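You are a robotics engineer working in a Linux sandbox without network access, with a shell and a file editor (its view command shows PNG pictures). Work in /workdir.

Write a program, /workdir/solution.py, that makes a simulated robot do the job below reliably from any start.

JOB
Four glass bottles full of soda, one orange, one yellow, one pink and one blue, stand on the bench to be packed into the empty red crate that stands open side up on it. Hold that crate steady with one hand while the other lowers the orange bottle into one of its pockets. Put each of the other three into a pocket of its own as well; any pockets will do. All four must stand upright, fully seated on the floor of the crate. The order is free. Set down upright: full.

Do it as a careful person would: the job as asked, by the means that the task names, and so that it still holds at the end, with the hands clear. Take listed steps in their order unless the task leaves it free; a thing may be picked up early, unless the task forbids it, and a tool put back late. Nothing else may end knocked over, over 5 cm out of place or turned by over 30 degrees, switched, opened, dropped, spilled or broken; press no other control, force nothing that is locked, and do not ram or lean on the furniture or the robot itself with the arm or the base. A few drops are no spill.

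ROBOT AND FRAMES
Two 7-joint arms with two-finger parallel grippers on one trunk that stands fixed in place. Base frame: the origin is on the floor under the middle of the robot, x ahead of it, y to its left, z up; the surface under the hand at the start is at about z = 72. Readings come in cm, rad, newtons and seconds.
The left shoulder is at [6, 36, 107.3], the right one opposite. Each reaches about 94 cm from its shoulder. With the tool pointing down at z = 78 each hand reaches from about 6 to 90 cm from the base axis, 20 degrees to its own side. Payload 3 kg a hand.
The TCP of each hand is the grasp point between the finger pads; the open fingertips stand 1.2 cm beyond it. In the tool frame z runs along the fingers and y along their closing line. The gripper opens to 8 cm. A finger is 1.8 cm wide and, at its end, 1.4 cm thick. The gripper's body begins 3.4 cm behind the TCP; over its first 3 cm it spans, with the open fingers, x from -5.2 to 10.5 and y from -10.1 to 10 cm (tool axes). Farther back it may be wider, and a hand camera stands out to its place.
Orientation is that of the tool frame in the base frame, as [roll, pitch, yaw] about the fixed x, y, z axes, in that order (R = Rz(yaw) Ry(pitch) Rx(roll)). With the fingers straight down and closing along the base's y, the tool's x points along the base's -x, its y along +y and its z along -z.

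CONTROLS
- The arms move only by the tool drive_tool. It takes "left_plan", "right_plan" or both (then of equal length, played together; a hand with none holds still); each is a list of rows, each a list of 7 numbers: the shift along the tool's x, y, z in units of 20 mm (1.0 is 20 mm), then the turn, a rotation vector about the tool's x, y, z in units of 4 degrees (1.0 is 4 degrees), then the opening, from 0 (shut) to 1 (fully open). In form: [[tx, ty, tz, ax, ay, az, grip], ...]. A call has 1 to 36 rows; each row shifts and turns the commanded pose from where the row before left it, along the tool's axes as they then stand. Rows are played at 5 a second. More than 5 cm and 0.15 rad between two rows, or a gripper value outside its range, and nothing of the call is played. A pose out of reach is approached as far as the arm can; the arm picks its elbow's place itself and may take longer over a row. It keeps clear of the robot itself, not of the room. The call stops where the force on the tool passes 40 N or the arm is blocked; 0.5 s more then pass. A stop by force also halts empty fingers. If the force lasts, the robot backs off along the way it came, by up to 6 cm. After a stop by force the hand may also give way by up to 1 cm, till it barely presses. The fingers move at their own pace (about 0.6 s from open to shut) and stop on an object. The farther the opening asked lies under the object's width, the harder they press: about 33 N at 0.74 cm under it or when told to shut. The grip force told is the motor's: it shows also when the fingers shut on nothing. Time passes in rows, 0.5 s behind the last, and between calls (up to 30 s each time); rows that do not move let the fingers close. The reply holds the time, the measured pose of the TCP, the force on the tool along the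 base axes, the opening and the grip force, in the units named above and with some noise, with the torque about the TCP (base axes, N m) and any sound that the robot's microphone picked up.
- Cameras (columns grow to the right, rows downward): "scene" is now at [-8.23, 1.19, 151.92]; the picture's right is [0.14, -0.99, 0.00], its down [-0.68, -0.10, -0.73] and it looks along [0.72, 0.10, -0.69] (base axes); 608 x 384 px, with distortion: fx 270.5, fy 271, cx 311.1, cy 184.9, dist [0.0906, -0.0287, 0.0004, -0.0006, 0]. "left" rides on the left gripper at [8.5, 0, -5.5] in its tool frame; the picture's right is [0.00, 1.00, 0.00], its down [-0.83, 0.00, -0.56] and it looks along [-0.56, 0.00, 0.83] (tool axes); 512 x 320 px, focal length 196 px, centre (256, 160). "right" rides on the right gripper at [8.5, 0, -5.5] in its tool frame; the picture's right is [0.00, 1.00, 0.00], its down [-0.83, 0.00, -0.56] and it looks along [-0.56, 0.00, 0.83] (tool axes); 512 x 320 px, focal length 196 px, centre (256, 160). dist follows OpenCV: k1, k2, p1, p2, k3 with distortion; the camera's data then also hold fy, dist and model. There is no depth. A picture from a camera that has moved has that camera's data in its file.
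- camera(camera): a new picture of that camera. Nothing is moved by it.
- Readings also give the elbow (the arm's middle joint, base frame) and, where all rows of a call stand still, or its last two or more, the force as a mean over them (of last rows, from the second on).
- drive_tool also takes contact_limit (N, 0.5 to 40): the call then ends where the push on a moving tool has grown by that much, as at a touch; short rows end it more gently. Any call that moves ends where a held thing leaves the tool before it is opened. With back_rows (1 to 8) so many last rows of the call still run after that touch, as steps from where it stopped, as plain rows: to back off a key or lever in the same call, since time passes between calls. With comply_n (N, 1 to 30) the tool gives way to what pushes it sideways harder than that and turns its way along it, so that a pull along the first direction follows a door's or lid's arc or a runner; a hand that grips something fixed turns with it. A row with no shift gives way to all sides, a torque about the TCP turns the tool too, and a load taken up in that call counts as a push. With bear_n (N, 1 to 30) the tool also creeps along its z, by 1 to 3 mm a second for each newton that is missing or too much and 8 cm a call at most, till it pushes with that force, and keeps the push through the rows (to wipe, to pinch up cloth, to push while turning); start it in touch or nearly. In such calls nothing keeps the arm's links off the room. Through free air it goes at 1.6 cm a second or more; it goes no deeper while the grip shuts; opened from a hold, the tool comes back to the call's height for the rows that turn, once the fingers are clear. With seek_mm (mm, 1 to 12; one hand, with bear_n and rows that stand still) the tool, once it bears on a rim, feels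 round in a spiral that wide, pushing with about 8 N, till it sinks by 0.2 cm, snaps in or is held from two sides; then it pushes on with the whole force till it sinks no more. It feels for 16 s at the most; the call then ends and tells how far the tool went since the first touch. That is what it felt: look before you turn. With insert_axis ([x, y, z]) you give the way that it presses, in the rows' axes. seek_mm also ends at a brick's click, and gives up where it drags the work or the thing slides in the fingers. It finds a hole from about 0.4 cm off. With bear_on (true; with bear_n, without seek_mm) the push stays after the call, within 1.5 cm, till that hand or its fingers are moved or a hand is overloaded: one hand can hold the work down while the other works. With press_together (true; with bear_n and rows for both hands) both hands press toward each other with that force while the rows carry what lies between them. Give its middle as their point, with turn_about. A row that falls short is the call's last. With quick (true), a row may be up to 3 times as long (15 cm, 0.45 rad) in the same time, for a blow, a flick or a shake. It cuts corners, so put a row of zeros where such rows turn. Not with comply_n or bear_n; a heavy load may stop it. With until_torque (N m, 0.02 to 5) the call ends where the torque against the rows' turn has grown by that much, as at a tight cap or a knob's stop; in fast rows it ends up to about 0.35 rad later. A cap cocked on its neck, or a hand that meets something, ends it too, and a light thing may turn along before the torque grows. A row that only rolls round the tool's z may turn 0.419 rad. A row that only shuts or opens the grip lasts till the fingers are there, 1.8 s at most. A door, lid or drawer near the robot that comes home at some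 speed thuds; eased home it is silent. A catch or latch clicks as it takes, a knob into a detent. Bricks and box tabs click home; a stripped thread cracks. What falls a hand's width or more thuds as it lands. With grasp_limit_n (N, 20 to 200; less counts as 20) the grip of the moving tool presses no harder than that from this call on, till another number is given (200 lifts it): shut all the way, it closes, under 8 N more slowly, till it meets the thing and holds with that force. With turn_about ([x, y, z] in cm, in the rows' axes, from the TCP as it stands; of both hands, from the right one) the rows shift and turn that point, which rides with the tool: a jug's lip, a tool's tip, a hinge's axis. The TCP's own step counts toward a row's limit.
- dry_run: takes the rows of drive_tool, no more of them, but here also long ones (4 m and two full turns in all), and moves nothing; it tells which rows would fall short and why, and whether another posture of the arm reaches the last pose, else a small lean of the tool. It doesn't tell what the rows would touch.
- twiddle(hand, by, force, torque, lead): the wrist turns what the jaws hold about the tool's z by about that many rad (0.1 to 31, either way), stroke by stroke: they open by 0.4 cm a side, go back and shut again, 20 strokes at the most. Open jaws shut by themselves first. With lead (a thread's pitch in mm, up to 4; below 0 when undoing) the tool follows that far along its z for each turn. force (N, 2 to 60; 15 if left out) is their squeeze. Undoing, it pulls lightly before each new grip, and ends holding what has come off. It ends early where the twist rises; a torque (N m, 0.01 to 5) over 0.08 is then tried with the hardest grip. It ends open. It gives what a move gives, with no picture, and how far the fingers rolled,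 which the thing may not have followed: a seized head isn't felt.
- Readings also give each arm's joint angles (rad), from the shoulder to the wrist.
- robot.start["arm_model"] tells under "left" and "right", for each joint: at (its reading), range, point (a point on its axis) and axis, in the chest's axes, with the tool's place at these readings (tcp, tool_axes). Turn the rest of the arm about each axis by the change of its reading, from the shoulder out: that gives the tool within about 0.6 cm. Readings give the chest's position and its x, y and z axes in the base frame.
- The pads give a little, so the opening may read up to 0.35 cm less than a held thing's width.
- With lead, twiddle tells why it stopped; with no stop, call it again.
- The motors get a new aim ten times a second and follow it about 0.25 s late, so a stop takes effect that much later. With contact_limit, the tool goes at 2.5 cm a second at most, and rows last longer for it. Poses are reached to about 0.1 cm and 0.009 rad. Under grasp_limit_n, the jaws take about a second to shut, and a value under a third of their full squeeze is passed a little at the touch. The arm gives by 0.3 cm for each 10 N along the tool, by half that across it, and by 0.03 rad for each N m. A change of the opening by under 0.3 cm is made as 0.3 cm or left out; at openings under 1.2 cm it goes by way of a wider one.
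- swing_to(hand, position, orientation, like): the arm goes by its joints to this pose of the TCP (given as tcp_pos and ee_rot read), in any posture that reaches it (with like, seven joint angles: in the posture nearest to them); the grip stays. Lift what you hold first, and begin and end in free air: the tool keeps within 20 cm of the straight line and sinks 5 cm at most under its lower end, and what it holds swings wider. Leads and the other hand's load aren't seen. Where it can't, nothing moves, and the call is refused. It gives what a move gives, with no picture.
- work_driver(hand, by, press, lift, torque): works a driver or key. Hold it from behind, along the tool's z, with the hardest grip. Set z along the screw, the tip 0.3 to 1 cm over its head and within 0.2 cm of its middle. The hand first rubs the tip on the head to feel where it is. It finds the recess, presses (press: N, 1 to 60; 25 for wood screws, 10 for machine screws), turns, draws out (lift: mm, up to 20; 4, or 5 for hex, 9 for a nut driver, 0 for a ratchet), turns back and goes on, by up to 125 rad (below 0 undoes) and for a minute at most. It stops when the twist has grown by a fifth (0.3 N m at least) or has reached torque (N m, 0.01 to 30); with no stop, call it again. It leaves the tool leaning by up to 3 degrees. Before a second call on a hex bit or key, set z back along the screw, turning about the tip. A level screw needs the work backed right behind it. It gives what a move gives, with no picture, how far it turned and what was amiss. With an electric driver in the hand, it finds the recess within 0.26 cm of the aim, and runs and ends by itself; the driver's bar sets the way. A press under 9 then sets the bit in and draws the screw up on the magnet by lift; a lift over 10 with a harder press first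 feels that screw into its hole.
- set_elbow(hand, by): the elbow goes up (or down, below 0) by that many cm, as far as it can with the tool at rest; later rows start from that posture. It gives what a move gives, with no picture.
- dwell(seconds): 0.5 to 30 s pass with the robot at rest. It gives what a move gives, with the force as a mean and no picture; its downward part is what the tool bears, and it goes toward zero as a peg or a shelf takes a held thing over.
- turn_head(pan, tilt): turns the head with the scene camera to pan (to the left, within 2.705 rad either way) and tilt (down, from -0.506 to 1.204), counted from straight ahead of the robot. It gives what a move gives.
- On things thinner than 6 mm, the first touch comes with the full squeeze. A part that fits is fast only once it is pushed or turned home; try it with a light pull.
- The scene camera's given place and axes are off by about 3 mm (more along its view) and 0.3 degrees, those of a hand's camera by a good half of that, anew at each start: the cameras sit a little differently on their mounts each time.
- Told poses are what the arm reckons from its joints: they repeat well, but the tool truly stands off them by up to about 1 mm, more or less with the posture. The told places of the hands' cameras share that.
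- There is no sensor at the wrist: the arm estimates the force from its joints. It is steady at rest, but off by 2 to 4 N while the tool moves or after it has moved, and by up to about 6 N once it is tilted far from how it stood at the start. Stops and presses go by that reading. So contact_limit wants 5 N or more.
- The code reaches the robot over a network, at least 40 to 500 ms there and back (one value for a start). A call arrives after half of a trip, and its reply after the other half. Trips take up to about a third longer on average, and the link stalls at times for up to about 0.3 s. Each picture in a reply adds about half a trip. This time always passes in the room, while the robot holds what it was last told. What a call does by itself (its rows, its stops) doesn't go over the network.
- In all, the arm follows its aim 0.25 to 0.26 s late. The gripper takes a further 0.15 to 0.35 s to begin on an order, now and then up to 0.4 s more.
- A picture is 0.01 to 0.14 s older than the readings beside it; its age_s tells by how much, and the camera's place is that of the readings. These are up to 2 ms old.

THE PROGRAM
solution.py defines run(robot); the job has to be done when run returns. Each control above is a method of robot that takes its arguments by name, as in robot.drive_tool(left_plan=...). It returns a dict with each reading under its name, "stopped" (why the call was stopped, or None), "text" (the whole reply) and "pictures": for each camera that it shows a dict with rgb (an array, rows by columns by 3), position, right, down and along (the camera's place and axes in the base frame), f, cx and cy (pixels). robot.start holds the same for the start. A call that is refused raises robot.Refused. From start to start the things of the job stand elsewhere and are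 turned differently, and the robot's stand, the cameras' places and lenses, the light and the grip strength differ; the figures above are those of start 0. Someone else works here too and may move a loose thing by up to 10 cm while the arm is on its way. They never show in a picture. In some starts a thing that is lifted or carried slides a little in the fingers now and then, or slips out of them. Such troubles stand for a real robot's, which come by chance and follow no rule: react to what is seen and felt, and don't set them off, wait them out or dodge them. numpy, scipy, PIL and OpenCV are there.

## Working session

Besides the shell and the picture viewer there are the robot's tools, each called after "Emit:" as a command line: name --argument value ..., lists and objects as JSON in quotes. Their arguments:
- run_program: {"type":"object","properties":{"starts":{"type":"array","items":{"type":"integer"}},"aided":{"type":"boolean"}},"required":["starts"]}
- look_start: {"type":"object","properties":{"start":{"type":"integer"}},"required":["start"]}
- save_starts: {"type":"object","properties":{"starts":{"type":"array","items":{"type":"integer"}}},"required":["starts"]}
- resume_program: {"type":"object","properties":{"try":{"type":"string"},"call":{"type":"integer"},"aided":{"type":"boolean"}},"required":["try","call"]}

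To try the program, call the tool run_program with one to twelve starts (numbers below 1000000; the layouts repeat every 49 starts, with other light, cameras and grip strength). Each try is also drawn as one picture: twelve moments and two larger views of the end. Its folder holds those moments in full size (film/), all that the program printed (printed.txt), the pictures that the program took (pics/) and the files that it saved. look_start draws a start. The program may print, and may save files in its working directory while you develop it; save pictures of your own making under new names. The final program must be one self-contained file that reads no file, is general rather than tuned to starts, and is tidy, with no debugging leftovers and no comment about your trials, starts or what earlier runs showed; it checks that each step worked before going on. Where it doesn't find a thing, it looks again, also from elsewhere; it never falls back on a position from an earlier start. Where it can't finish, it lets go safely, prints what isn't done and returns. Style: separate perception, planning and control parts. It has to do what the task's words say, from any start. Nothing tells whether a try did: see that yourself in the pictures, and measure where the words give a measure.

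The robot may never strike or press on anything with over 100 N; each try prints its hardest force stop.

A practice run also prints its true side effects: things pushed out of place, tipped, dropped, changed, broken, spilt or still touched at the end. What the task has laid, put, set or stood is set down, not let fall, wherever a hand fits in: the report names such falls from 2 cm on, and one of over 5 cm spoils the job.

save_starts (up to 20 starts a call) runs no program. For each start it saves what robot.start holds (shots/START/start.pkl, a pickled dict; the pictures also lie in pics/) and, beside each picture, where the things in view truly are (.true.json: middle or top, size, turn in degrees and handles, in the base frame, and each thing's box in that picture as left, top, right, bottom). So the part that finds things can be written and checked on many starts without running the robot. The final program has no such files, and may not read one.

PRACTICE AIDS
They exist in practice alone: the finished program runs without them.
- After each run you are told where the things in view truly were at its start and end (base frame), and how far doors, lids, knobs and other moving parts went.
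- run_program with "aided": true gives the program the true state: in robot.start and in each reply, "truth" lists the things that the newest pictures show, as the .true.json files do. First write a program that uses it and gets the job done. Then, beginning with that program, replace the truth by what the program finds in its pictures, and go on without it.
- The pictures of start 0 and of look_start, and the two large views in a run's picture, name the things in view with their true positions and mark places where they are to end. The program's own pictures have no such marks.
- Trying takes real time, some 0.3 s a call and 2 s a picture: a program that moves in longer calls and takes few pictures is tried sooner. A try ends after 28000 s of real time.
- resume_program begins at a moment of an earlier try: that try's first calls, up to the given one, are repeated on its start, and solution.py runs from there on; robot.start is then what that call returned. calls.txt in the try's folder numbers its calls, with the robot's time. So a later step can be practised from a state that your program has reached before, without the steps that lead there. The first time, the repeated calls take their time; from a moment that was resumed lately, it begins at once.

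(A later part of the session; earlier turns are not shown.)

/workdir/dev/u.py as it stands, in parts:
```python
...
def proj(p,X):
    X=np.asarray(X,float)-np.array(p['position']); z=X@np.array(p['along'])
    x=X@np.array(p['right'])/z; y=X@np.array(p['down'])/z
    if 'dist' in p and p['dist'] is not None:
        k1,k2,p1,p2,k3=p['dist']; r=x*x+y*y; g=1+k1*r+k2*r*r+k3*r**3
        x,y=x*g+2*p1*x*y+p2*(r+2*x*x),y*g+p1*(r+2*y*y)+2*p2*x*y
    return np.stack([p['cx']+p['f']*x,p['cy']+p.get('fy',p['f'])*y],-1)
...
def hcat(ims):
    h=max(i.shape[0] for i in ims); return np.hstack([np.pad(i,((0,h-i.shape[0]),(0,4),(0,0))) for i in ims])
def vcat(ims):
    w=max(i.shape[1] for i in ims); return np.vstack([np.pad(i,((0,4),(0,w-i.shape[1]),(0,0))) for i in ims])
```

View /workdir/v/a.png

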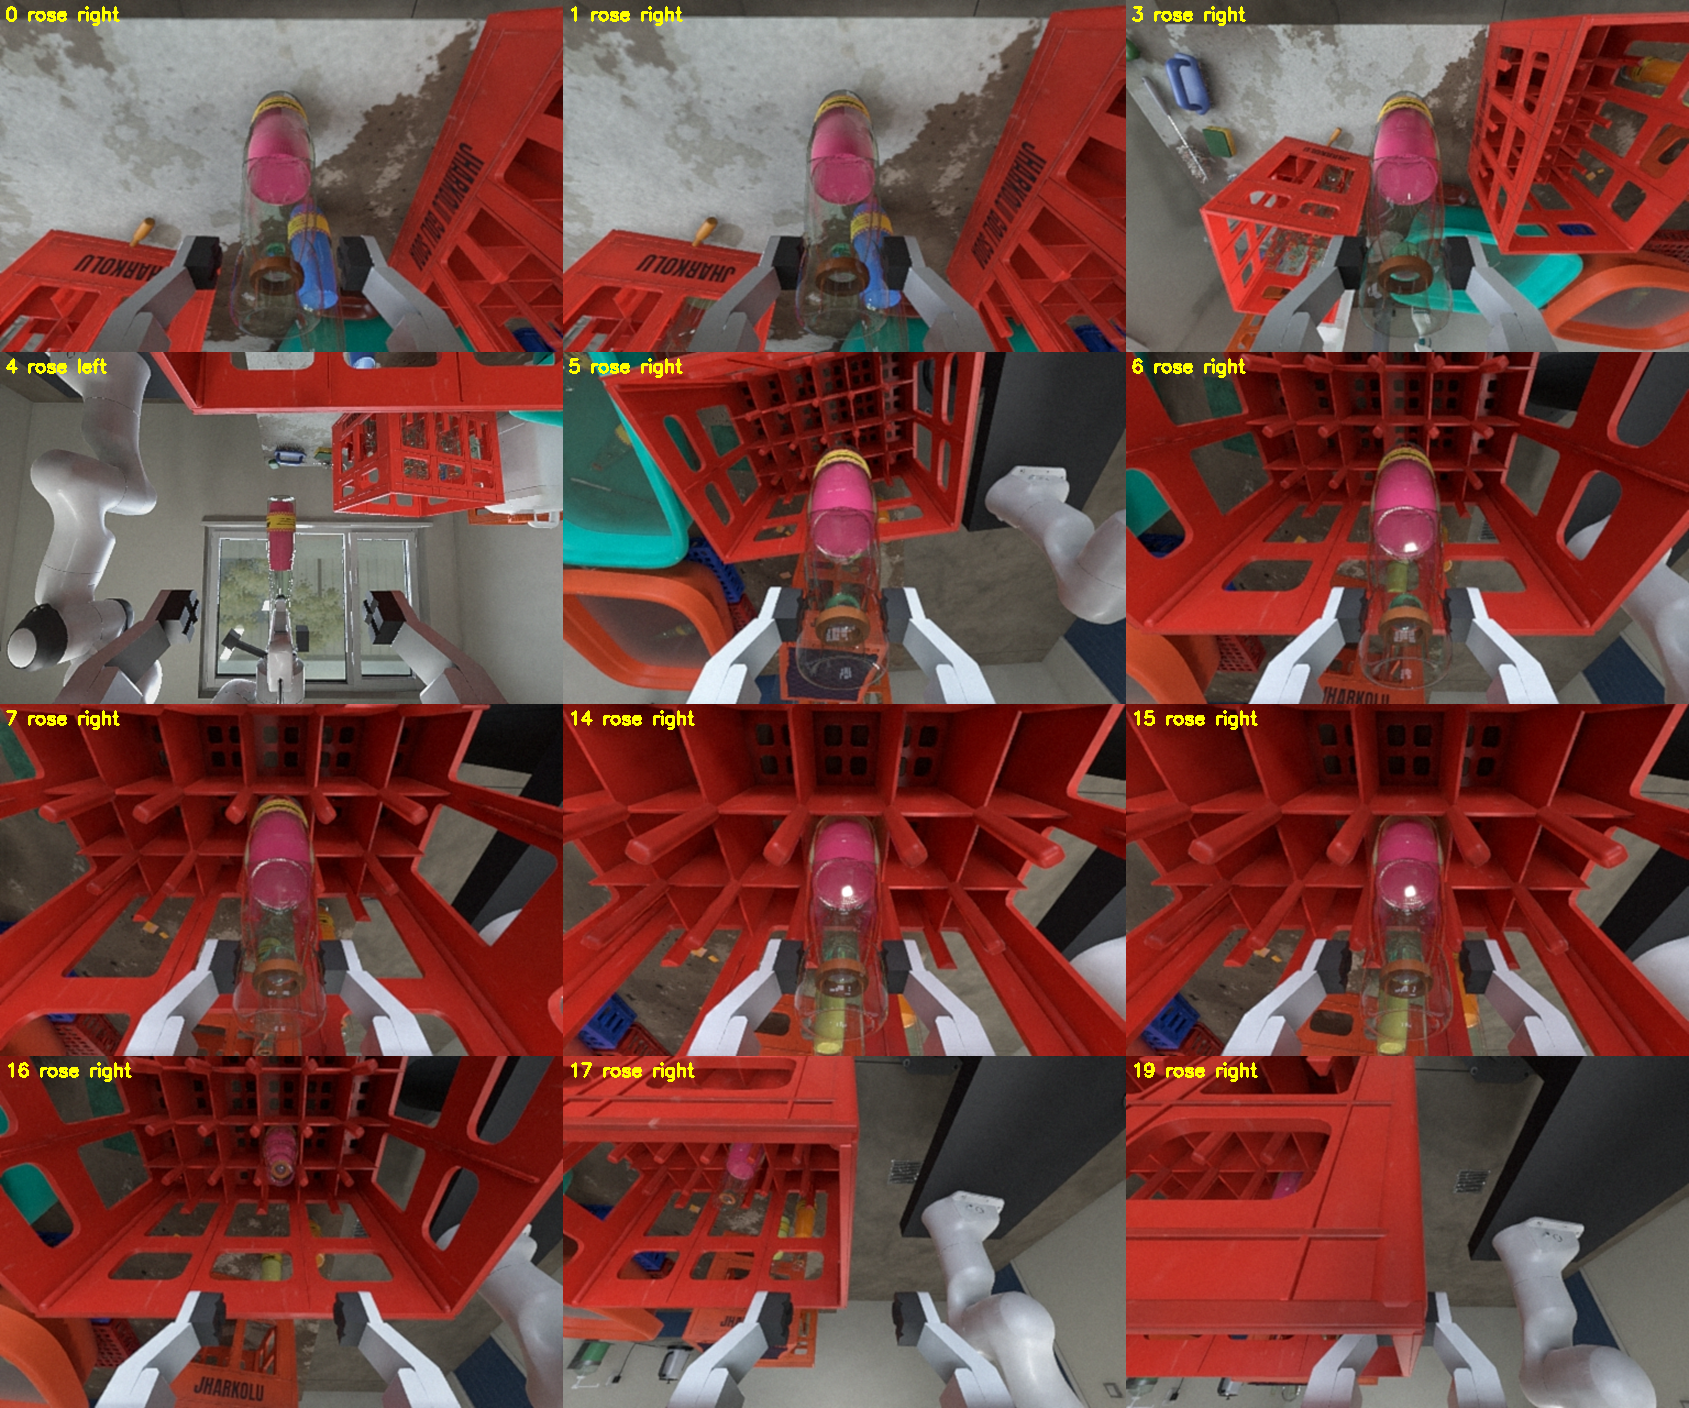

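```bash
cd /workdir; cat >> dev/u.py <<'E'
def load(i):
    s=pickle.load(open(f'/workdir/shots/{i}/start.pkl','rb')); th={}
    for c in ('scene','left','right'):
        for t in json.load(open(f'/workdir/shots/{i}/pics/000_{c}.true.json'))['things']:
            if t['name']!='marble': th[NAMES[t['name']]]=t
    return s,th
NAMES={'spare crate':'crate','full orange soda':'orange','full lemon soda':'yellow','full rose soda':'pink','full blueberry soda':'blue'}
E
cat > dev/m3.py <<'E'
from u import *
import collections
S=collections.defaultdict(list); G=[]
for i in range(49):
    s,th=load(i)
    for c,p in s['pictures'].items():
        hsv=cv2.cvtColor(p['rgb'].astype(np.float32)/255,cv2.COLOR_RGB2HSV)
        def samp(X):
            q=np.floor(proj(p,X)).astype(int).reshape(-1,2); ok=(q[:,0]>=0)&(q[:,1]>=0)&(q[:,0]<hsv.shape[1])&(q[:,1]<hsv.shape[0]); q=q[ok]
            return hsv[q[:,1],q[:,0]]
        if c!='scene':
            r=p['rgb'].astype(float); f=np.vstack([r[275:290,105:125].reshape(-1,3),r[275:290,390:410].reshape(-1,3)]); m=np.median(f,0); G.append(m/m[1])
        for n in ('orange','yellow','pink','blue'):
            if c==('left' if n in('pink','blue') else 'right'): continue
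            x,y,_=th[n]['centre']
            v=samp([[x,y,72+z] for z in (9,10,11,12,13,14)])
            if len(v): v[:,0]=(v[:,0]+60)%360-60; S[n].append(np.median(v,0))
            if c=='scene':
                d=np.array(p['position'])[:2]-[x,y]; d/=np.linalg.norm(d); n2=np.array([-d[1],d[0]])
                v=samp([[*(np.array([x,y])+2.8*(d*np.cos(a)+n2*np.sin(a))),72+z] for z in (3.2,4.5,5) for a in (-.8,-.5,0,.5,.8)])
                S['label'].append(np.median(v,0))
        t=th['crate']; a=np.radians(t['yaw']); U=np.array([np.cos(a),np.sin(a),0]); V=np.array([-np.sin(a),np.cos(a),0]); C=np.array([*t['centre'][:2],105.5])
        v=samp([C+U*u+V*sv*14.3 for u in np.arange(-20,20) for sv in (1,-1)]); v[:,0]=(v[:,0]+60)%360-60
        S['crate'].append(np.median(v,0))
np.set_printoptions(precision=2,suppress=True,linewidth=200)
for k,v in S.items(): print(k,len(v),*np.percentile(np.array(v),[0,3,10,25,50,75,90,97,100],axis=0).T,sep='\n  ')
print(np.percentile(np.array(G),[0,5,50,95,100],axis=0).T)
ims=[]
for i in (0,1,10,13,8,20):
    s,th=load(i); p=s['pictures']['scene']
    hsv=cv2.cvtColor(p['rgb'].astype(np.float32)/255,cv2.COLOR_RGB2HSV); h=(hsv[...,0]+60)%360-60
    im=cv2.applyColorMap(np.clip((h+10)*255/50,0,255).astype(np.uint8),cv2.COLORMAP_JET); im[(hsv[...,1]<0.5)|(h>40)]=0; ims.append(im[:280])
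cv2.imwrite('v/a.png',vcat([hcat(ims[:3]),hcat(ims[3:])]))
E
python3 dev/m3.py
```

```text
orange
  97
  [ 4.89 24.74 26.25 27.65 28.82 30.06 31.11 33.68 38.01]
  [0.53 0.64 0.74 0.8  0.86 0.88 0.91 0.93 0.95]
  [0.48 0.6  0.65 0.71 0.77 0.83 0.91 0.97 1.  ]
label
  196
  [  4.32   5.03   7.17  30.63  36.    39.79  43.31  47.27 348.49]
  [0.25 0.41 0.52 0.62 0.68 0.73 0.8  0.84 0.87]
  [0.41 0.43 0.49 0.54 0.61 0.68 0.72 0.79 0.96]
yellow
  98
  [ 4.38  5.19 14.19 47.95 50.87 54.75 57.84 60.04 69.71]
  [0.36 0.42 0.43 0.45 0.49 0.52 0.74 0.82 0.86]
  [0.54 0.57 0.62 0.68 0.74 0.79 0.85 0.91 0.98]
pink
  98
  [-53.24 -21.25 -17.62 -15.03 -13.32 -10.14  -7.81   5.    20.  ]
  [0.44 0.46 0.53 0.58 0.62 0.64 0.66 0.67 0.81]
  [0.54 0.59 0.66 0.7  0.78 0.87 0.94 0.99 1.  ]
blue
  98
  [ -4.28   2.54 211.52 214.87 217.01 218.94 221.19 224.7  242.58]
  [0.3  0.37 0.5  0.55 0.6  0.63 0.67 0.78 0.79]
  [0.37 0.47 0.51 0.59 0.66 0.78 0.87 0.96 0.99]
crate
  147
  [-1.2   3.74  4.1   4.55  4.94  5.41  5.78  6.21  6.7 ]
  [0.6  0.68 0.73 0.76 0.79 0.83 0.85 0.87 0.89]
  [0.53 0.62 0.66 0.72 0.8  0.89 0.95 0.99 1.  ]
[[0.73 0.96 1.03 1.09 1.35]
 [1.   1.   1.   1.   1.  ]
 [0.89 0.93 0.98 1.05 1.27]]
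```

View /workdir/v/a.png

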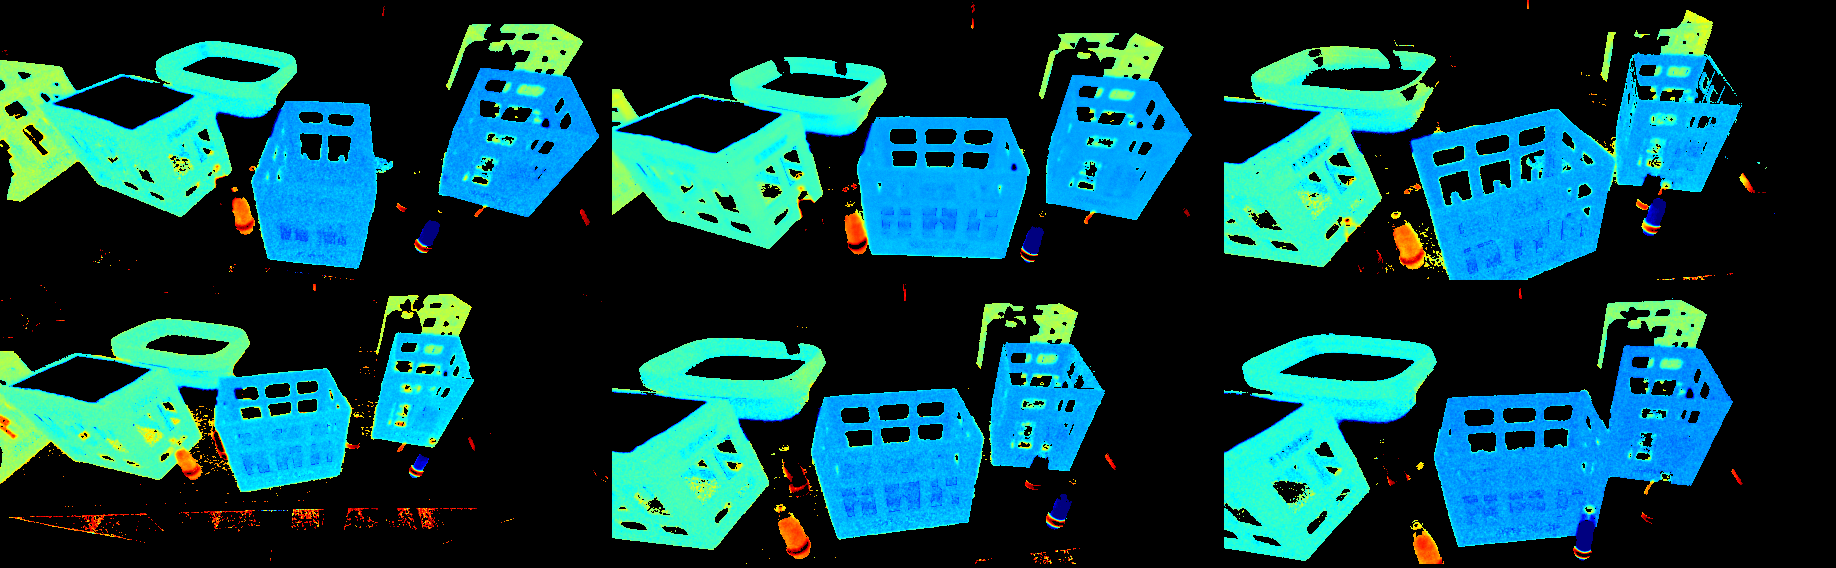

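```bash
cd /workdir; mkdir -p src; cat > src/a_head.py <<'E'
"""Pack four soda bottles into the empty red crate.

Parts: known shapes, perception (pictures to poses), planning (poses to paths)
and control (paths to robot calls).  Lengths are in cm, angles in rad.
"""
from collections import namedtuple
from dataclasses import dataclass, field

import cv2
import numpy as np
from scipy.optimize import linear_sum_assignment
from scipy.spatial.transform import Rotation

# ---------------------------------------------------------------------------
# Known shapes
# ---------------------------------------------------------------------------

UP = np.array([0.0, 0.0, 1.0])
BENCH = 72.0
HANDS = ("left", "right")
COLOURS = ("orange", "yellow", "pink", "blue")

# Crate, in its own frame: origin under its middle, x along its length.
CRATE_HALF = np.array([21.65, 14.8])
CRATE_HEIGHT = 35.0
WALL = 1.1
CRATE_FLOOR = 0.8
DIVIDER_TOP = 10.8
POST_TOP = 18.0
PITCH = 6.8
RIM = BENCH + CRATE_HEIGHT
POCKETS = [(i, j) for i in range(6) for j in range(4)]
WINDOW_HEIGHTS = ((9.2, 22.0), (24.8, 30.7))
# Spans of the windows along the wall, for the end walls and for the side walls.
WINDOW_SPANS = (((-10.3, -1.4), (1.4, 10.3)), ((-17.0, -8.3), (-5.1, 5.1), (8.3, 17.0)))

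# Bottle, as (height over its foot, radius).
BOTTLE_HEIGHT = 22.8
BOTTLE_PROFILE = ((0.0, 2.9), (8.0, 2.9), (14.0, 2.5), (19.5, 1.95), (22.8, 1.85))
SODA_PROFILE = ((6.2, 2.5), (14.2, 2.05))
LABEL_PROFILE = ((2.4, 2.9), (6.2, 2.9))
NECK = 20.8


def unit(v):
    return v / np.maximum(np.linalg.norm(v, axis=-1, keepdims=True), 1e-9)


def level(angle):
    """Horizontal unit vectors with the given headings."""
    return np.stack([np.cos(angle), np.sin(angle), np.zeros_like(angle)], axis=-1)


@dataclass
class Crate:
    """A crate standing on the bench."""
    x: float
    y: float
    yaw: float

    @property
    def origin(self):
        return np.array([self.x, self.y, BENCH])

    @property
    def axes(self):
        return np.array([level(self.yaw), level(self.yaw + np.pi / 2), UP])

    def local(self, points):
        return (points - self.origin) @ self.axes.T

    def world(self, points):
        return np.asarray(points) @ self.axes + self.origin

    def seat(self, pocket):
        """The middle of a pocket's floor."""
        return self.world([(pocket[0] - 2.5) * PITCH, (pocket[1] - 1.5) * PITCH, CRATE_FLOOR])


@dataclass
class Bottle:
    """A bottle: the middle of its foot and the direction from foot to mouth."""
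    foot: np.ndarray
    axis: np.ndarray = field(default_factory=UP.copy)

    def at(self, height):
        return self.foot + np.multiply.outer(height, self.axis)

    @property
    def tilt(self):
        return float(np.arccos(np.clip(self.axis[2], -1.0, 1.0)))

    def rings(self, profile, count):
        """Points round the bottle at each (height, radius) of a profile."""
        side = unit(np.cross(self.axis, [0.6, 0.8, 0.0] if self.axis[2] > 0.7 else UP))
        angle = np.linspace(0, 2 * np.pi, count, endpoint=False)
        circle = np.outer(np.cos(angle), side) + np.outer(np.sin(angle), np.cross(self.axis, side))
        return np.array([self.at(height) + radius * circle for height, radius in profile])


E
cat > src/b_percept.py <<'E'
# ---------------------------------------------------------------------------
# Perception
# ---------------------------------------------------------------------------

# Colour classes: hue range in degrees, width of its soft edge, least saturation.
PAINTS = {
    "red crate": (-4.0, 9.0, 2.0, 0.50),
    "orange crate": (8.5, 19.0, 2.0, 0.55),
    "orange": (22.0, 39.0, 4.0, 0.58),
    "yellow": (43.0, 75.0, 6.0, 0.32),
    "pink": (-40.0, -3.0, 4.0, 0.33),
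    "blue": (200.0, 232.0, 10.0, 0.36),
    "label": (30.0, 56.0, 6.0, 0.52),
}


def ramp(value, middle, width):
    return np.clip((value - middle) / width + 0.5, 0.0, 1.0)


class View:
    """One picture, with its camera and its colour classes."""

    def __init__(self, picture):
        self.origin = np.array(picture["position"], float)
        self.axes = np.array([picture[k] for k in ("right", "down", "along")], float)
        self.focal = np.array([picture["f"], picture.get("fy", picture["f"])], float)
        self.centre = np.array([picture["cx"], picture["cy"]], float) - 0.5
        self.lens = np.zeros(5) if picture.get("dist") is None else np.array(picture["dist"], float)
        self.rgb = np.asarray(picture["rgb"], np.float32) / 255
        self.hsv = cv2.cvtColor(cv2.GaussianBlur(self.rgb, (0, 0), 0.6), cv2.COLOR_RGB2HSV)
        self.usable = np.ones(self.rgb.shape[:2], np.float32)
        self.masks = {}

    def mask(self, paint):
        if paint not in self.masks:
            low, high, soft, saturation = PAINTS[paint]
            hue = (self.hsv[..., 0] + 60) % 360 - 60
            self.masks[paint] = (ramp(hue, low, soft) * ramp(-hue, -high, soft)
                                 * ramp(self.hsv[..., 1], saturation, 0.12) * ramp(self.hsv[..., 2], 0.12, 0.06))
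        return self.masks[paint]

    def project(self, points):
        """Pixels of points; those behind or far beside the camera land outside the picture."""
        local = (points - self.origin) @ self.axes.T
        depth = np.maximum(local[..., 2], 1e-3)
        x, y = np.clip(local[..., 0] / depth, -2, 2), np.clip(local[..., 1] / depth, -2, 2)
        k1, k2, p1, p2, k3 = self.lens
        r2 = np.minimum(x * x + y * y, 2.5)
        gain = 1 + r2 * (k1 + r2 * (k2 + r2 * k3))
        bent = np.stack([x * gain + 2 * p1 * x * y + p2 * (r2 + 2 * x * x),
                         y * gain + 2 * p2 * x * y + p1 * (r2 + 2 * y * y)], axis=-1)
        return bent * self.focal + self.centre

    @staticmethod
    def sample(image, pixels):
        """Bilinear samples of an image at a 2-D array of pixels; zero outside it."""
        return cv2.remap(image, np.asarray(pixels, np.float32), None, cv2.INTER_LINEAR)

    def block(self, points):
        """Leave out the part of the picture that a convex body covers."""
        hull = cv2.convexHull(np.round(self.project(points.reshape(-1, 3))).astype(np.int32))
        cv2.fillConvexPoly(self.usable, hull, 0.0)


def crate_hides(crate, origin, points, beyond=False):
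    """Whether the crate cuts the sight lines from origin to points (or, with beyond, through them)."""
    start = crate.local(origin)
    ray = crate.local(points) - start
    ray = np.where(np.abs(ray) < 1e-6, 1e-6, ray)
    end = np.inf if beyond else 1.0
    hidden = np.zeros(ray.shape[:-1], bool)
    for normal, along in ((0, 1), (1, 0)):
        for face in np.outer([-1, 1], [CRATE_HALF[normal], CRATE_HALF[normal] - WALL]).ravel():
            t = (face - start[normal]) / ray[..., normal]
            s, z = start[along] + t * ray[..., along], start[2] + t * ray[..., 2]
            window = (np.any([(s > a) & (s < b) for a, b in WINDOW_SPANS[normal]], axis=0)
                      & np.any([(z > a) & (z < b) for a, b in WINDOW_HEIGHTS], axis=0))
            hidden |= (t > 0) & (t < end) & (np.abs(s) < CRATE_HALF[along]) & (z > 0) & (z < CRATE_HEIGHT) & ~window
    t = (DIVIDER_TOP - start[2]) / ray[..., 2]
    over_pockets = np.all(np.abs(start[:2] + t[..., None] * ray[..., :2]) < CRATE_HALF, axis=-1)
    return hidden | ((t > 0) & (t < end) & over_pockets)


def crate_edges(windows):
    """Points on a crate's straight edges in its own frame, with the edges' directions."""
    points, directions = [], []

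    def edge(normal, face, first, last, trim):
        order = [0, 1, 2] if normal == 0 else [1, 0, 2]
        a, b = np.array([face, *first])[order], np.array([face, *last])[order]
        length = np.linalg.norm(b - a)
        for distance in np.linspace(trim, length - trim, max(2, int(length / 1.3))):
            points.append(a + (b - a) * distance / length)
            directions.append((b - a) / length)

    for normal, along in ((0, 1), (1, 0)):
        half = CRATE_HALF[along]
        for sign in (-1, 1):
            outer = sign * CRATE_HALF[normal]
            for z in (0.0, CRATE_HEIGHT):
                edge(normal, outer, (-half, z), (half, z), 1.5)
            corner = (half if normal == 0 else -half) * sign
            edge(normal, outer, (corner, 0.0), (corner, CRATE_HEIGHT), 1.5)
            for face in (outer, outer - sign * WALL) if windows else ():
                for a, b in WINDOW_SPANS[normal]:
                    for low, high in WINDOW_HEIGHTS:
                        for z in (low, high):
                            edge(normal, face, (a, z), (b, z), 2.2)
                        for s in (a, b):
                            edge(normal, face, (s, low), (s, high), 2.2)
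    return np.array(points), np.array(directions)


def find_steps(view, mask, pixels, normals, reach):
    """Along each outward normal, how far off the mask ends (px) and how clearly."""
    spacing, span = 0.5, 5
    offsets = np.arange(-reach - span * spacing, reach + (span + 0.5) * spacing, spacing)
    line = pixels[:, None] + offsets[:, None] * normals[:, None]
    value, usable = view.sample(mask, line), view.sample(view.usable, line)
    kernel = np.r_[np.ones(span), 0.0, -np.ones(span)][None] / span
    step = cv2.filter2D(value, -1, kernel) * (cv2.erode(usable, np.ones((1, 2 * span + 1))) > 0.99)
    best = span + np.argmax((step * (1 - 0.3 * np.abs(offsets) / reach))[:, span:-span], axis=1)
    rows = np.arange(len(pixels))
    # The edge lies where the colour itself changes fastest, close to the mask's end.
    change = np.linalg.norm(np.gradient(view.sample(view.rgb, line), axis=1), axis=2)
    near = best[:, None] + np.arange(-3, 4)
    weight = change[rows[:, None], near] ** 3 + 1e-12
    return (weight * offsets[near]).sum(axis=1) / weight.sum(axis=1), ramp(step[rows, best], 0.5, 0.3)


Fit = namedtuple("Fit", "values spread support")


def fit_outline(values, prior, views, outline, paint, reaches):
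    """Adjust pose values until a model's outline lies on the colour edges in the views.

    outline(values, view) gives a function from values to the outline's points, and their
    outward normals in the picture.  prior is how far each value is expected to be off.
    """
    values = np.array(values, float)
    first, stiffness = values.copy(), np.diag(1 / np.square(prior))
    for reach in reaches:
        slopes, offsets, weights = [np.zeros((0, len(values)))], [np.zeros(0)], [np.zeros(0)]
        for view in views:
            place, normals = outline(values, view)
            pixels = view.project(place(values))
            seen = view.sample(view.usable, pixels[None])[0] > 0.99 if len(pixels) else np.zeros(0, bool)
            if seen.any():
                moved = [view.project(place(values + nudge)) - pixels for nudge in 1e-3 * np.eye(len(values))]
                slopes.append(1e3 * np.einsum("knd,nd->nk", moved, normals)[seen])
                offset, weight = find_steps(view, view.mask(paint), pixels[seen], normals[seen], reach)
                offsets.append(offset)
                weights.append(weight)
        slope, offset, weight = map(np.concatenate, (slopes, offsets, weights))
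        change = np.zeros(len(values))
        for scale in np.geomspace(reach, max(0.7, reach / 5), 5):
            trust = weight / (1 + ((offset - slope @ change) / scale) ** 2) ** 2
            normal_matrix = (slope.T * trust) @ slope / 4 + stiffness
            change = np.linalg.solve(normal_matrix, slope.T @ (trust * offset) / 4 + stiffness @ (first - values))
        values += change
    support = np.sum(weight * (np.abs(offset - slope @ change) < 1.5)) / max(len(weight), 12)
    return Fit(values, np.sqrt(np.diag(np.linalg.inv(normal_matrix))), float(support))


OPEN_CRATE_EDGES = crate_edges(windows=True)
PLAIN_CRATE_EDGES = crate_edges(windows=False)


def fit_crate(crate, views, paint="red crate", windows=True, reaches=(10, 6, 3, 2)):
    """The crate's pose refined against the views, and the fit."""
    points, directions = OPEN_CRATE_EDGES if windows else PLAIN_CRATE_EDGES

    def outline(values, view):
        guess = Crate(*values)
        at = guess.world(points)
        across = unit(np.cross(directions @ guess.axes, at - view.origin))
        ahead, behind = (crate_hides(guess, view.origin, at + s * across, beyond=True) for s in (0.1, -0.1))
        outward = across * np.where(behind, 1.0, -1.0)[:, None]
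        free = (ahead != behind) & ~crate_hides(guess, view.origin, at + 0.8 * outward, beyond=True)
        pixels = view.project(at[free])
        tangent = unit(view.project(at[free] + 0.1 * directions[free] @ guess.axes) - pixels)
        normals = view.project(at[free] + 0.1 * outward[free]) - pixels
        normals = unit(normals - tangent * np.sum(normals * tangent, axis=1, keepdims=True))
        return (lambda v: Crate(*v).world(points[free])), normals

    fit = fit_outline([crate.x, crate.y, crate.yaw], [5.0, 5.0, 0.3], views, outline, paint, reaches)
    return Crate(*fit.values), fit


def rectangle_band(yaw, inset, size=29):
    """A kernel, 1 cm a cell, that averages along the crate's outline moved inward by inset."""
    cell = np.arange(-size, size + 1.0)
    local = Crate(0.0, 0.0, yaw).axes[:2, :2] @ np.stack(np.meshgrid(cell, cell, indexing="ij")).reshape(2, -1)
    depth = np.min(CRATE_HALF[:, None] - np.abs(local), axis=0).reshape(len(cell), -1)
    band = np.maximum(1 - np.abs(depth - inset), 0.0)
    return (band / band.sum()).astype(np.float32)


def search_crates(views, paint, count):
    """Rough poses of the crates of one colour, best first, from their top and bottom outlines."""
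    xs, ys = np.arange(0.0, 140.0), np.arange(-125.0, 125.0)
    evidence = np.zeros((len(xs), len(ys)), np.float32)
    for z in (BENCH + 0.5, RIM - 0.5):
        plane = np.stack(np.meshgrid(xs, ys, [z], indexing="ij"), axis=-1)[:, :, 0]
        total, seen = 0.0, 0.5
        for view in views:
            pixels = view.project(plane)
            usable = view.sample(view.usable, pixels)
            total, seen = total + usable * (view.sample(view.mask(paint), pixels) - 0.4), seen + usable
        evidence += total / seen
    yaws = np.radians(np.arange(-90.0, 90.0, 3.0))
    scores = np.array([cv2.filter2D(evidence, -1, rectangle_band(yaw, 1.0) - 0.8 * rectangle_band(yaw, -2.0),
                                    borderType=cv2.BORDER_CONSTANT) for yaw in yaws])
    found = []
    for _ in range(count):
        k, i, j = np.unravel_index(np.argmax(scores), scores.shape)
        found.append((Crate(xs[i], ys[j], yaws[k]), float(scores[k, i, j])))
        scores[:, np.hypot(*np.meshgrid(xs - xs[i], ys - ys[j], indexing="ij")) < 2 * CRATE_HALF[1]] = -np.inf
    return found


E
cat > dev/t1.py <<'E'
import sys,time; from u import *
exec(open('src/a_head.py').read()+open('src/b_percept.py').read())
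np.set_printoptions(precision=2,suppress=True,linewidth=200)
for i in range(0,49,2):
    s,th=load(i); t0=time.time()
    views=[View(p) for p in s['pictures'].values()]
    T=th['crate']; o=f'{i} '
    for paint,n in (('red crate',3),('orange crate',2)):
        for k,(c,sc) in enumerate(search_crates(views,paint,n)):
            c2,f=fit_crate(c,views,paint,windows=paint=='red crate')
            if np.hypot(c.x-T['centre'][0],c.y-T['centre'][1])<5:
                o+=f"| T{sc:.2f} e {c2.x-T['centre'][0]:.2f} {c2.y-T['centre'][1]:.2f} {(np.degrees(c2.yaw)-T['yaw']+90)%180-90:.1f} s{f.support:.2f} "
            else: o+=f"| {sc:.2f} {c2.x:.1f} {c2.y:.1f} {np.degrees(c2.yaw):.0f} s{f.support:.2f} "
    print(o,f'{time.time()-t0:.1f}')
E
python3 dev/t1.py
```

```text
0 | T0.96 e -0.06 0.08 -0.6 s0.78 | 0.74 93.4 -59.7 -16 s0.75 | 0.27 119.0 -68.2 -20 s0.22 | 0.50 71.4 75.2 73 s0.68 | 0.24 117.4 68.4 -22 s0.18  1.6
2 | T1.05 e -0.25 -0.06 0.1 s0.72 | 0.72 92.9 -59.5 -16 s0.59 | 0.30 85.1 8.1 -3 s0.20 | 0.60 71.0 75.2 73 s0.73 | 0.19 117.0 65.5 -14 s0.17  1.6
4 | T0.88 e 0.16 -0.01 -0.1 s0.78 | 0.66 93.8 -64.9 -16 s0.64 | 0.28 67.2 -30.4 -77 s0.18 | 0.67 70.9 69.8 73 s0.80 | 0.22 58.7 33.2 72 s0.20  1.7
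6 | T0.94 e 0.14 -0.10 -0.2 s0.68 | 0.73 93.4 -64.6 -16 s0.76 | 0.22 92.7 -9.9 -2 s0.09 | 0.68 70.8 70.1 74 s0.58 | 0.25 58.0 33.8 71 s0.18  1.5
8 | T0.80 e -0.06 0.22 -0.3 s0.67 | 0.69 98.2 -64.7 -16 s0.56 | 0.25 72.1 -36.2 -76 s0.10 | 0.46 76.3 70.6 73 s0.78 | 0.23 106.1 86.0 -20 s0.09  1.2
10 | T0.98 e -0.04 -0.08 -0.1 s0.80 | 0.49 98.3 -64.8 -17 s0.61 | 0.29 68.6 -29.5 -69 s0.14 | 0.47 76.4 70.0 73 s0.82 | 0.23 72.3 37.7 -19 s0.15  1.6
12 | T0.82 e -0.06 0.14 -0.1 s0.79 | 0.63 93.6 -64.5 -16 s0.69 | 0.30 93.5 -13.0 -5 s0.03 | 0.68 71.1 70.2 74 s0.73 | 0.26 68.0 37.4 -17 s0.14  1.8
14 | T0.92 e -0.05 0.04 -0.5 s0.81 | 0.69 98.1 -64.6 -16 s0.70 | 0.27 71.5 -30.0 -77 s0.12 | 0.45 76.0 70.1 73 s0.70 | 0.19 85.0 96.6 70 s0.24  1.0
16 | T1.00 e -0.25 -0.24 -0.2 s0.57 | 0.67 97.7 -64.6 -17 s0.57 | 0.23 98.7 -4.6 -2 s0.16 | 0.62 76.1 69.6 73 s0.64 | 0.24 55.9 42.9 -20 s0.13  1.0
18 | T0.99 e -0.10 0.15 -0.2 s0.75 | 0.74 88.1 -64.4 -16 s0.79 | 0.30 77.0 5.8 15 s0.22 | 0.59 65.8 70.2 72 s0.73 | 0.22 47.8 42.7 -19 s0.13  1.6
20 | T0.91 e 0.17 0.25 -0.2 s0.75 | 0.78 93.5 -59.6 -16 s0.65 | 0.27 67.1 -32.5 -85 s0.11 | 0.53 71.5 75.2 72 s0.70 | 0.23 59.3 38.6 72 s0.18  1.8
22 | T0.86 e 0.02 -0.10 1.2 s0.68 | 0.67 87.6 -64.6 -17 s0.57 | 0.25 59.2 -34.2 -83 s0.18 | 0.59 66.1 70.0 73 s0.74 | 0.21 94.3 76.6 86 s0.09  1.4
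24 | T0.90 e 0.19 -0.02 0.6 s0.66 | 0.83 93.5 -59.8 -16 s0.81 | 0.25 96.6 5.7 1 s0.06 | 0.52 70.7 75.3 74 s0.56 | 0.24 55.4 46.9 -19 s0.16  1.3
26 | T0.83 e -0.14 0.20 -0.1 s0.61 | 0.73 88.4 -59.3 -16 s0.62 | 0.28 92.7 18.8 5 s0.03 | 0.38 66.0 75.1 72 s0.65 | 0.21 93.7 77.8 79 s0.05  1.1
28 | T0.93 e -0.26 -0.14 -0.3 s0.83 | 0.80 97.7 -59.6 -17 s0.71 | 0.27 92.0 1.7 -1 s0.16 | 0.53 76.2 75.1 73 s0.71 | 0.21 92.6 102.2 -23 s0.16  0.9
30 | T0.91 e -0.25 -0.32 0.2 s0.64 | 0.63 98.1 -55.1 -16 s0.62 | 0.21 89.2 -3.1 -7 s0.11 | 0.49 76.2 79.5 71 s0.61 | 0.26 51.8 53.4 37 s0.09  0.8
32 | T0.89 e -0.24 -0.16 0.2 s0.85 | 0.73 98.2 -59.9 -17 s0.58 | 0.24 97.5 -7.9 3 s0.15 | 0.50 75.8 74.9 73 s0.80 | 0.26 57.6 47.6 -19 s0.15  1.3
34 | T0.98 e -0.07 -0.16 0.1 s0.80 | 0.62 93.2 -54.7 -16 s0.65 | 0.26 59.2 -21.5 -82 s0.17 | 0.63 71.1 80.1 72 s0.71 | 0.25 68.5 47.5 -14 s0.21  1.0
36 | T0.85 e 0.01 -0.36 0.3 s0.80 | 0.77 98.2 -59.5 -17 s0.62 | 0.25 105.2 16.7 1 s0.03 | 0.52 76.1 74.3 73 s0.75 | 0.19 61.7 38.6 64 s0.11  1.0
38 | T1.05 e 0.10 -0.17 -0.0 s0.82 | 0.74 93.9 -65.2 -16 s0.67 | 0.33 94.4 -3.2 4 s0.11 | 0.58 71.0 69.8 73 s0.88 | 0.24 58.7 33.5 71 s0.15  0.9
40 | T0.91 e -0.16 -0.03 -0.2 s0.79 | 0.76 87.9 -64.6 -16 s0.77 | 0.26 86.8 1.9 2 s0.10 | 0.59 65.9 70.1 73 s0.88 | 0.27 49.0 42.4 -22 s0.17  1.0
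42 | T0.88 e 0.09 0.14 -0.6 s0.82 | 0.76 98.1 -59.5 -16 s0.65 | 0.27 72.4 -23.8 -70 s0.13 | 0.55 76.1 75.3 73 s0.70 | 0.22 127.0 64.1 81 s0.20  1.0
44 | T0.89 e 0.01 -0.20 -0.1 s0.72 | 0.75 88.2 -54.6 -16 s0.57 | 0.27 62.1 -21.2 -79 s0.15 | 0.56 66.2 79.8 73 s0.80 | 0.21 114.2 72.4 -23 s0.18  0.8
46 | T0.84 e 0.09 0.11 -0.2 s0.70 | 0.45 93.1 -59.2 -16 s0.48 | 0.21 96.7 -1.6 -3 s0.05 | 0.52 71.1 75.1 73 s0.73 | 0.24 79.4 107.2 -3 s0.09  0.7
48 | T0.92 e -0.10 -0.19 0.1 s0.59 | 0.66 98.2 -59.7 -17 s0.61 | 0.24 124.8 -68.9 -21 s0.20 | 0.47 76.1 75.1 73 s0.55 | 0.19 95.9 102.5 -36 s0.14  0.7
```

```bash
cd /workdir; cat > dev/t2.py <<'E'
import sys,time,collections; from u import *
exec(open('src/a_head.py').read()+open('src/b_percept.py').read())
np.set_printoptions(precision=2,suppress=True,linewidth=200)
R=collections.defaultdict(list)
points,directions=OPEN_CRATE_EDGES
def resid(guess,view,im=None):
    at=guess.world(points)
    across = unit(np.cross(directions @ guess.axes, at - view.origin))
    ahead, behind = (crate_hides(guess, view.origin, at + s * across, beyond=True) for s in (0.1, -0.1))
    outward = across * np.where(behind, 1.0, -1.0)[:, None]
    free = (ahead != behind) & ~crate_hides(guess, view.origin, at + 0.8 * outward, beyond=True)
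    pixels = view.project(at[free]); nn=view.project(at[free] + 0.1 * outward[free]) - pixels
    tangent = unit(view.project(at[free] + 0.1 * directions[free] @ guess.axes) - pixels)
    nn=nn - tangent * np.sum(nn * tangent, axis=1, keepdims=True); normals=unit(nn)
    off,w=find_steps(view,view.mask('red crate'),pixels,normals,5)
    for k,i in enumerate(np.nonzero(free)[0]):
        if w[k]>0.8:
            p,d=points[i],directions[i]; ax=int(np.argmax(np.abs(d))); q=[round(abs(x),2) for x in p]; q[ax]=None
            o=[j for j in range(3) if j!=ax]
            g=[]
            for j in o:
                e=np.zeros(3); e[j]=0.05*(np.sign(p[j]) or 1)
                g.append((view.project(guess.world(p+e))-pixels[k])@normals[k]/0.05)
            R[tuple(q)].append((*g,off[k]))
        if im is not None:
            cv2.circle(im,tuple(np.round((pixels[k]+.5)*3-.5).astype(int).tolist()),1,(0,255,0) if w[k]>.5 else (255,0,0),-1)
            if w[k]>.5: cv2.line(im,tuple(np.round((pixels[k]+.5)*3-.5).astype(int).tolist()),tuple(np.round((pixels[k]+off[k]*normals[k]+.5)*3-.5).astype(int).tolist()),(0,255,255),1)
for i in range(0,49):
    s,th=load(i); T=th['crate']
    for p in s['pictures'].values():
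        v=View(p); c=Crate(*T['centre'][:2],np.radians(T['yaw']))
        c,f=fit_crate(c,[v],reaches=(4,2)); im=None
        if i==7 and 'dist' not in p: im=cv2.resize(p['rgb'][:,:,::-1],None,fx=3,fy=3,interpolation=cv2.INTER_CUBIC)
        resid(c,v,im)
        if im is not None: cv2.imwrite('v/a.png',im[50:750,50:1150])
for q,v in sorted(R.items(),key=str):
    v=np.array(v); A=v[:,:2]; b=v[:,2]; w=np.ones(len(b))
    for _ in range(10):
        x=np.linalg.solve((A.T*w)@A+20*np.eye(2),A.T@(w*b)); w=1/(1+((b-A@x)/0.7)**2)**2
    print(q,len(v),x,'med px',np.round(np.median(b),2),'mad',np.round(np.median(abs(b-A@x)),2))
E
python3 dev/t2.py
```

```text
(None, np.float64(13.7), np.float64(22.0)) 2343 [ 0.1  -0.06] med px -0.12 mad 0.24
(None, np.float64(13.7), np.float64(24.8)) 49 [ 0.18 -0.14] med px -0.94 mad 0.27
(None, np.float64(13.7), np.float64(30.7)) 2409 [ 0.13 -0.01] med px -0.36 mad 0.3
(None, np.float64(14.8), np.float64(0.0)) 3790 [0.03 0.1 ] med px 0.01 mad 0.32
(None, np.float64(14.8), np.float64(22.0)) 83 [ 0.02 -0.02] med px 0.1 mad 0.14
(None, np.float64(14.8), np.float64(24.8)) 2569 [-0.07 -0.07] med px -0.3 mad 0.3
(None, np.float64(14.8), np.float64(30.7)) 143 [ 0.01 -0.01] med px 0.05 mad 0.13
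(None, np.float64(14.8), np.float64(35.0)) 5340 [ 0.12 -0.02] med px 0.3 mad 0.36
(None, np.float64(14.8), np.float64(9.2)) 130 [0.01 0.  ] med px 0.21 mad 0.26
(np.float64(17.0), np.float64(13.7), None) 848 [0.5  0.35] med px -1.7 mad 0.38
(np.float64(17.0), np.float64(14.8), None) 2539 [0.53 0.01] med px -1.31 mad 0.35
(np.float64(20.55), None, np.float64(22.0)) 1344 [ 0.11 -0.05] med px -0.23 mad 0.44
(np.float64(20.55), None, np.float64(30.7)) 1301 [0.09 0.22] med px -0.95 mad 0.5
(np.float64(20.55), np.float64(1.4), None) 1206 [ 0.25 -0.14] med px -0.72 mad 0.3
(np.float64(20.55), np.float64(10.3), None) 703 [ 0.26 -0.35] med px 1.1 mad 0.41
(np.float64(21.65), None, np.float64(0.0)) 1350 [-0.03 -0.02] med px -0.07 mad 0.24
(np.float64(21.65), None, np.float64(22.0)) 33 [0.04 0.01] med px 0.3 mad 0.19
(np.float64(21.65), None, np.float64(24.8)) 1283 [0.05 1.32] med px 3.34 mad 0.45
(np.float64(21.65), None, np.float64(30.7)) 55 [0.01 0.02] med px 0.05 mad 0.21
(np.float64(21.65), None, np.float64(35.0)) 4181 [0.03 0.05] med px 0.22 mad 0.44
(np.float64(21.65), None, np.float64(9.2)) 84 [0.07 0.  ] med px 0.99 mad 1.16
(np.float64(21.65), np.float64(1.4), None) 1774 [-0.06 -0.21] med px -0.52 mad 0.4
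(np.float64(21.65), np.float64(10.3), None) 2033 [-0.01 -0.27] med px 0.71 mad 0.42
(np.float64(21.65), np.float64(14.8), None) 7068 [0.03 0.03] med px 0.16 mad 0.3
(np.float64(5.1), np.float64(13.7), None) 1457 [-0.02  0.31] med px -0.21 mad 0.28
(np.float64(5.1), np.float64(14.8), None) 2047 [ 0.05 -0.03] med px -0.13 mad 0.26
(np.float64(8.3), np.float64(13.7), None) 1597 [0.08 0.27] med px -0.1 mad 0.2
(np.float64(8.3), np.float64(14.8), None) 1692 [ 0.02 -0.04] med px 0.06 mad 0.29
```

View /workdir/v/a.png

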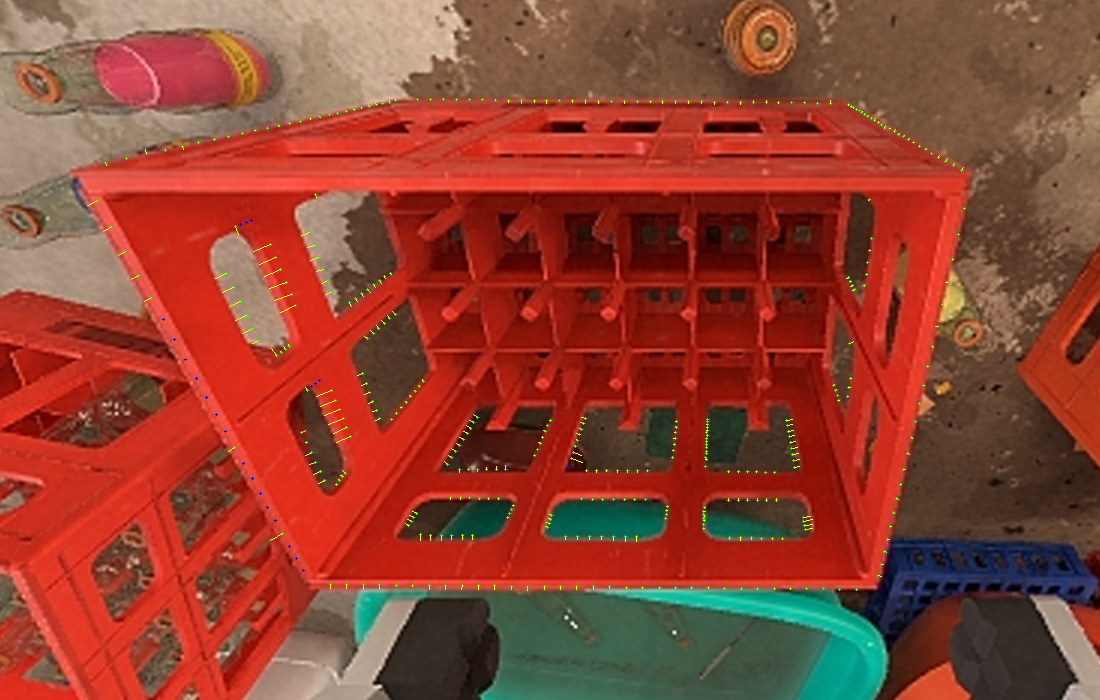

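```bash
cd /workdir; python3 - <<'E'
p='src/a_head.py'; s=open(p).read()
a=s.index('WINDOW_HEIGHTS ='); b=s.index('\n# Bottle, as')
s=s[:a]+'''# Where the windows are, along the wall and up it: first in the end walls, then in the side walls.
WINDOW_SPANS = (((-10.0, -1.2), (1.2, 10.0)), ((-17.55, -8.3), (-5.15, 5.15), (8.3, 17.55)))
WINDOW_HEIGHTS = (((9.2, 21.95), (26.2, 30.95)), ((9.2, 21.95), (24.7, 30.7)))
'''+s[b:]
s=s.replace('WALL = 1.1','WALL = 0.9'); open(p,'w').write(s)
p='src/b_percept.py'; s=open(p).read()
s=s.replace('for a, b in WINDOW_HEIGHTS]','for a, b in WINDOW_HEIGHTS[normal]]').replace('for low, high in WINDOW_HEIGHTS:','for low, high in WINDOW_HEIGHTS[normal]:')
open(p,'w').write(s)
E
sed -i 's/q=\[round(abs(x),2) for x in p\]/q=[round(abs(float(x)),2) for x in p]/' dev/t2.py; python3 dev/t2.py | awk '{ if ($4>300) print }'
cat >> src/b_percept.py <<'E'
def bottle_outline(bottle_from, profile, hidden):
    """An outline function for fit_outline: the rim of the picture of a bottle's section."""
    def outline(values, view):
        def rings(v):
            return bottle_from(v).rings(profile, 48).reshape(-1, 3)

        pixels = view.project(rings(values))
        corners = cv2.convexHull(pixels.astype(np.float32), returnPoints=False).ravel()
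        first, second = corners, np.roll(corners, -1)
        pieces = np.clip(np.linalg.norm(pixels[second] - pixels[first], axis=1) // 2, 1, 16).astype(int)
        share = np.concatenate([(np.arange(n) + 0.5) / n for n in pieces])[:, None]
        first, second = np.repeat(first, pieces), np.repeat(second, pieces)

        def points(v):
            at = rings(v)
            return at[first] * (1 - share) + at[second] * share

        normals = unit(pixels[second] - pixels[first])[:, ::-1] * [1, -1]
        normals *= np.sign(np.sum(normals * (pixels[first] - pixels.mean(axis=0)), axis=1, keepdims=True))
        free = ~hidden(view, points(values))
        return (lambda v: points(v)[free]), normals[free]
    return outline


E
cat > dev/t3.py <<'E'
import sys,time,collections; from u import *
exec(open('src/a_head.py').read()+open('src/b_percept.py').read())
L=pickle.load(open('runs/004_start0/log.pkl','rb')); L2=pickle.load(open('runs/005_start0/log.pkl','rb'))
ims=[]
for e,n in ((L[9],'pink'),(L[10],'pink'),(L[12],'pink'),(L2[0],'pink'),(L[10],'blue'),(L[0],'orange'),(L[0],'yellow'),(L[1],'yellow')):
    v=View(e[2]); T=[t for t in e[3]['truth'] if NAMES.get(t['name'])==n][0]
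    b=Bottle(np.array([*T['centre'][:2],72.]))
    c=v.project(b.at(11.)); r=np.linalg.norm(v.project(b.at(11.)+v.axes[0]*9)-c); s=200/r
    M=np.array([[s,0,200-s*c[0]],[0,s,200-s*c[1]]])
    im=cv2.warpAffine(e[2]['rgb'][:,:,::-1],M,(400,400),flags=cv2.INTER_CUBIC)
    for prof,col in ((SODA_PROFILE,(0,255,0)),(LABEL_PROFILE,(255,255,0)),(((21.1,1.15),),(255,0,0))):
        for q in v.project(b.rings(prof,30)).reshape(-1,2): cv2.circle(im,tuple(np.round(M@[*q,1]).astype(int).tolist()),1,col,-1)
    ims.append(im)
cv2.imwrite('v/a.png',vcat([hcat(ims[:4]),hcat(ims[4:])]))
E
python3 dev/t3.py
```

```text
(17.55, 13.9, None) 910 [-0.04  0.2 ] med px 0.14 mad 0.3
(17.55, 14.8, None) 2646 [-0.01 -0.02] med px 0.03 mad 0.25
(20.75, 1.2, None) 1305 [0.07 0.05] med px 0.06 mad 0.21
(20.75, 10.0, None) 845 [ 0.12 -0.06] med px 0.15 mad 0.27
(20.75, None, 21.95) 1381 [ 0.03 -0.05] med px 0.05 mad 0.35
(20.75, None, 30.95) 1319 [-0.02 -0.02] med px 0.12 mad 0.4
(21.65, 1.2, None) 1669 [-0.06 -0.04] med px -0.12 mad 0.3
(21.65, 10.0, None) 1881 [-0.1  -0.04] med px 0.04 mad 0.27
(21.65, 14.8, None) 7074 [0.02 0.03] med px 0.17 mad 0.32
(21.65, None, 0.0) 1348 [-0.02  0.07] med px -0.1 mad 0.26
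(21.65, None, 26.2) 1498 [0.01 0.05] med px 0.16 mad 0.41
(21.65, None, 35.0) 4180 [0.03 0.1 ] med px 0.29 mad 0.41
(5.15, 13.9, None) 1592 [-0.07  0.14] med px 0.1 mad 0.26
(5.15, 14.8, None) 2123 [ 0.02 -0.03] med px -0.03 mad 0.25
(8.3, 13.9, None) 1696 [0.09 0.09] med px 0.14 mad 0.18
(8.3, 14.8, None) 1811 [ 0.01 -0.05] med px 0.07 mad 0.32
(None, 13.9, 21.95) 2606 [ 0.03 -0.08] med px 0.12 mad 0.23
(None, 13.9, 30.7) 2686 [ 0.06 -0.08] med px 0.04 mad 0.29
(None, 14.8, 0.0) 3788 [0.01 0.08] med px -0.03 mad 0.3
(None, 14.8, 24.7) 2851 [-0. -0.] med px 0.0 mad 0.26
(None, 14.8, 35.0) 5311 [0.12 0.02] med px 0.4 mad 0.34
```

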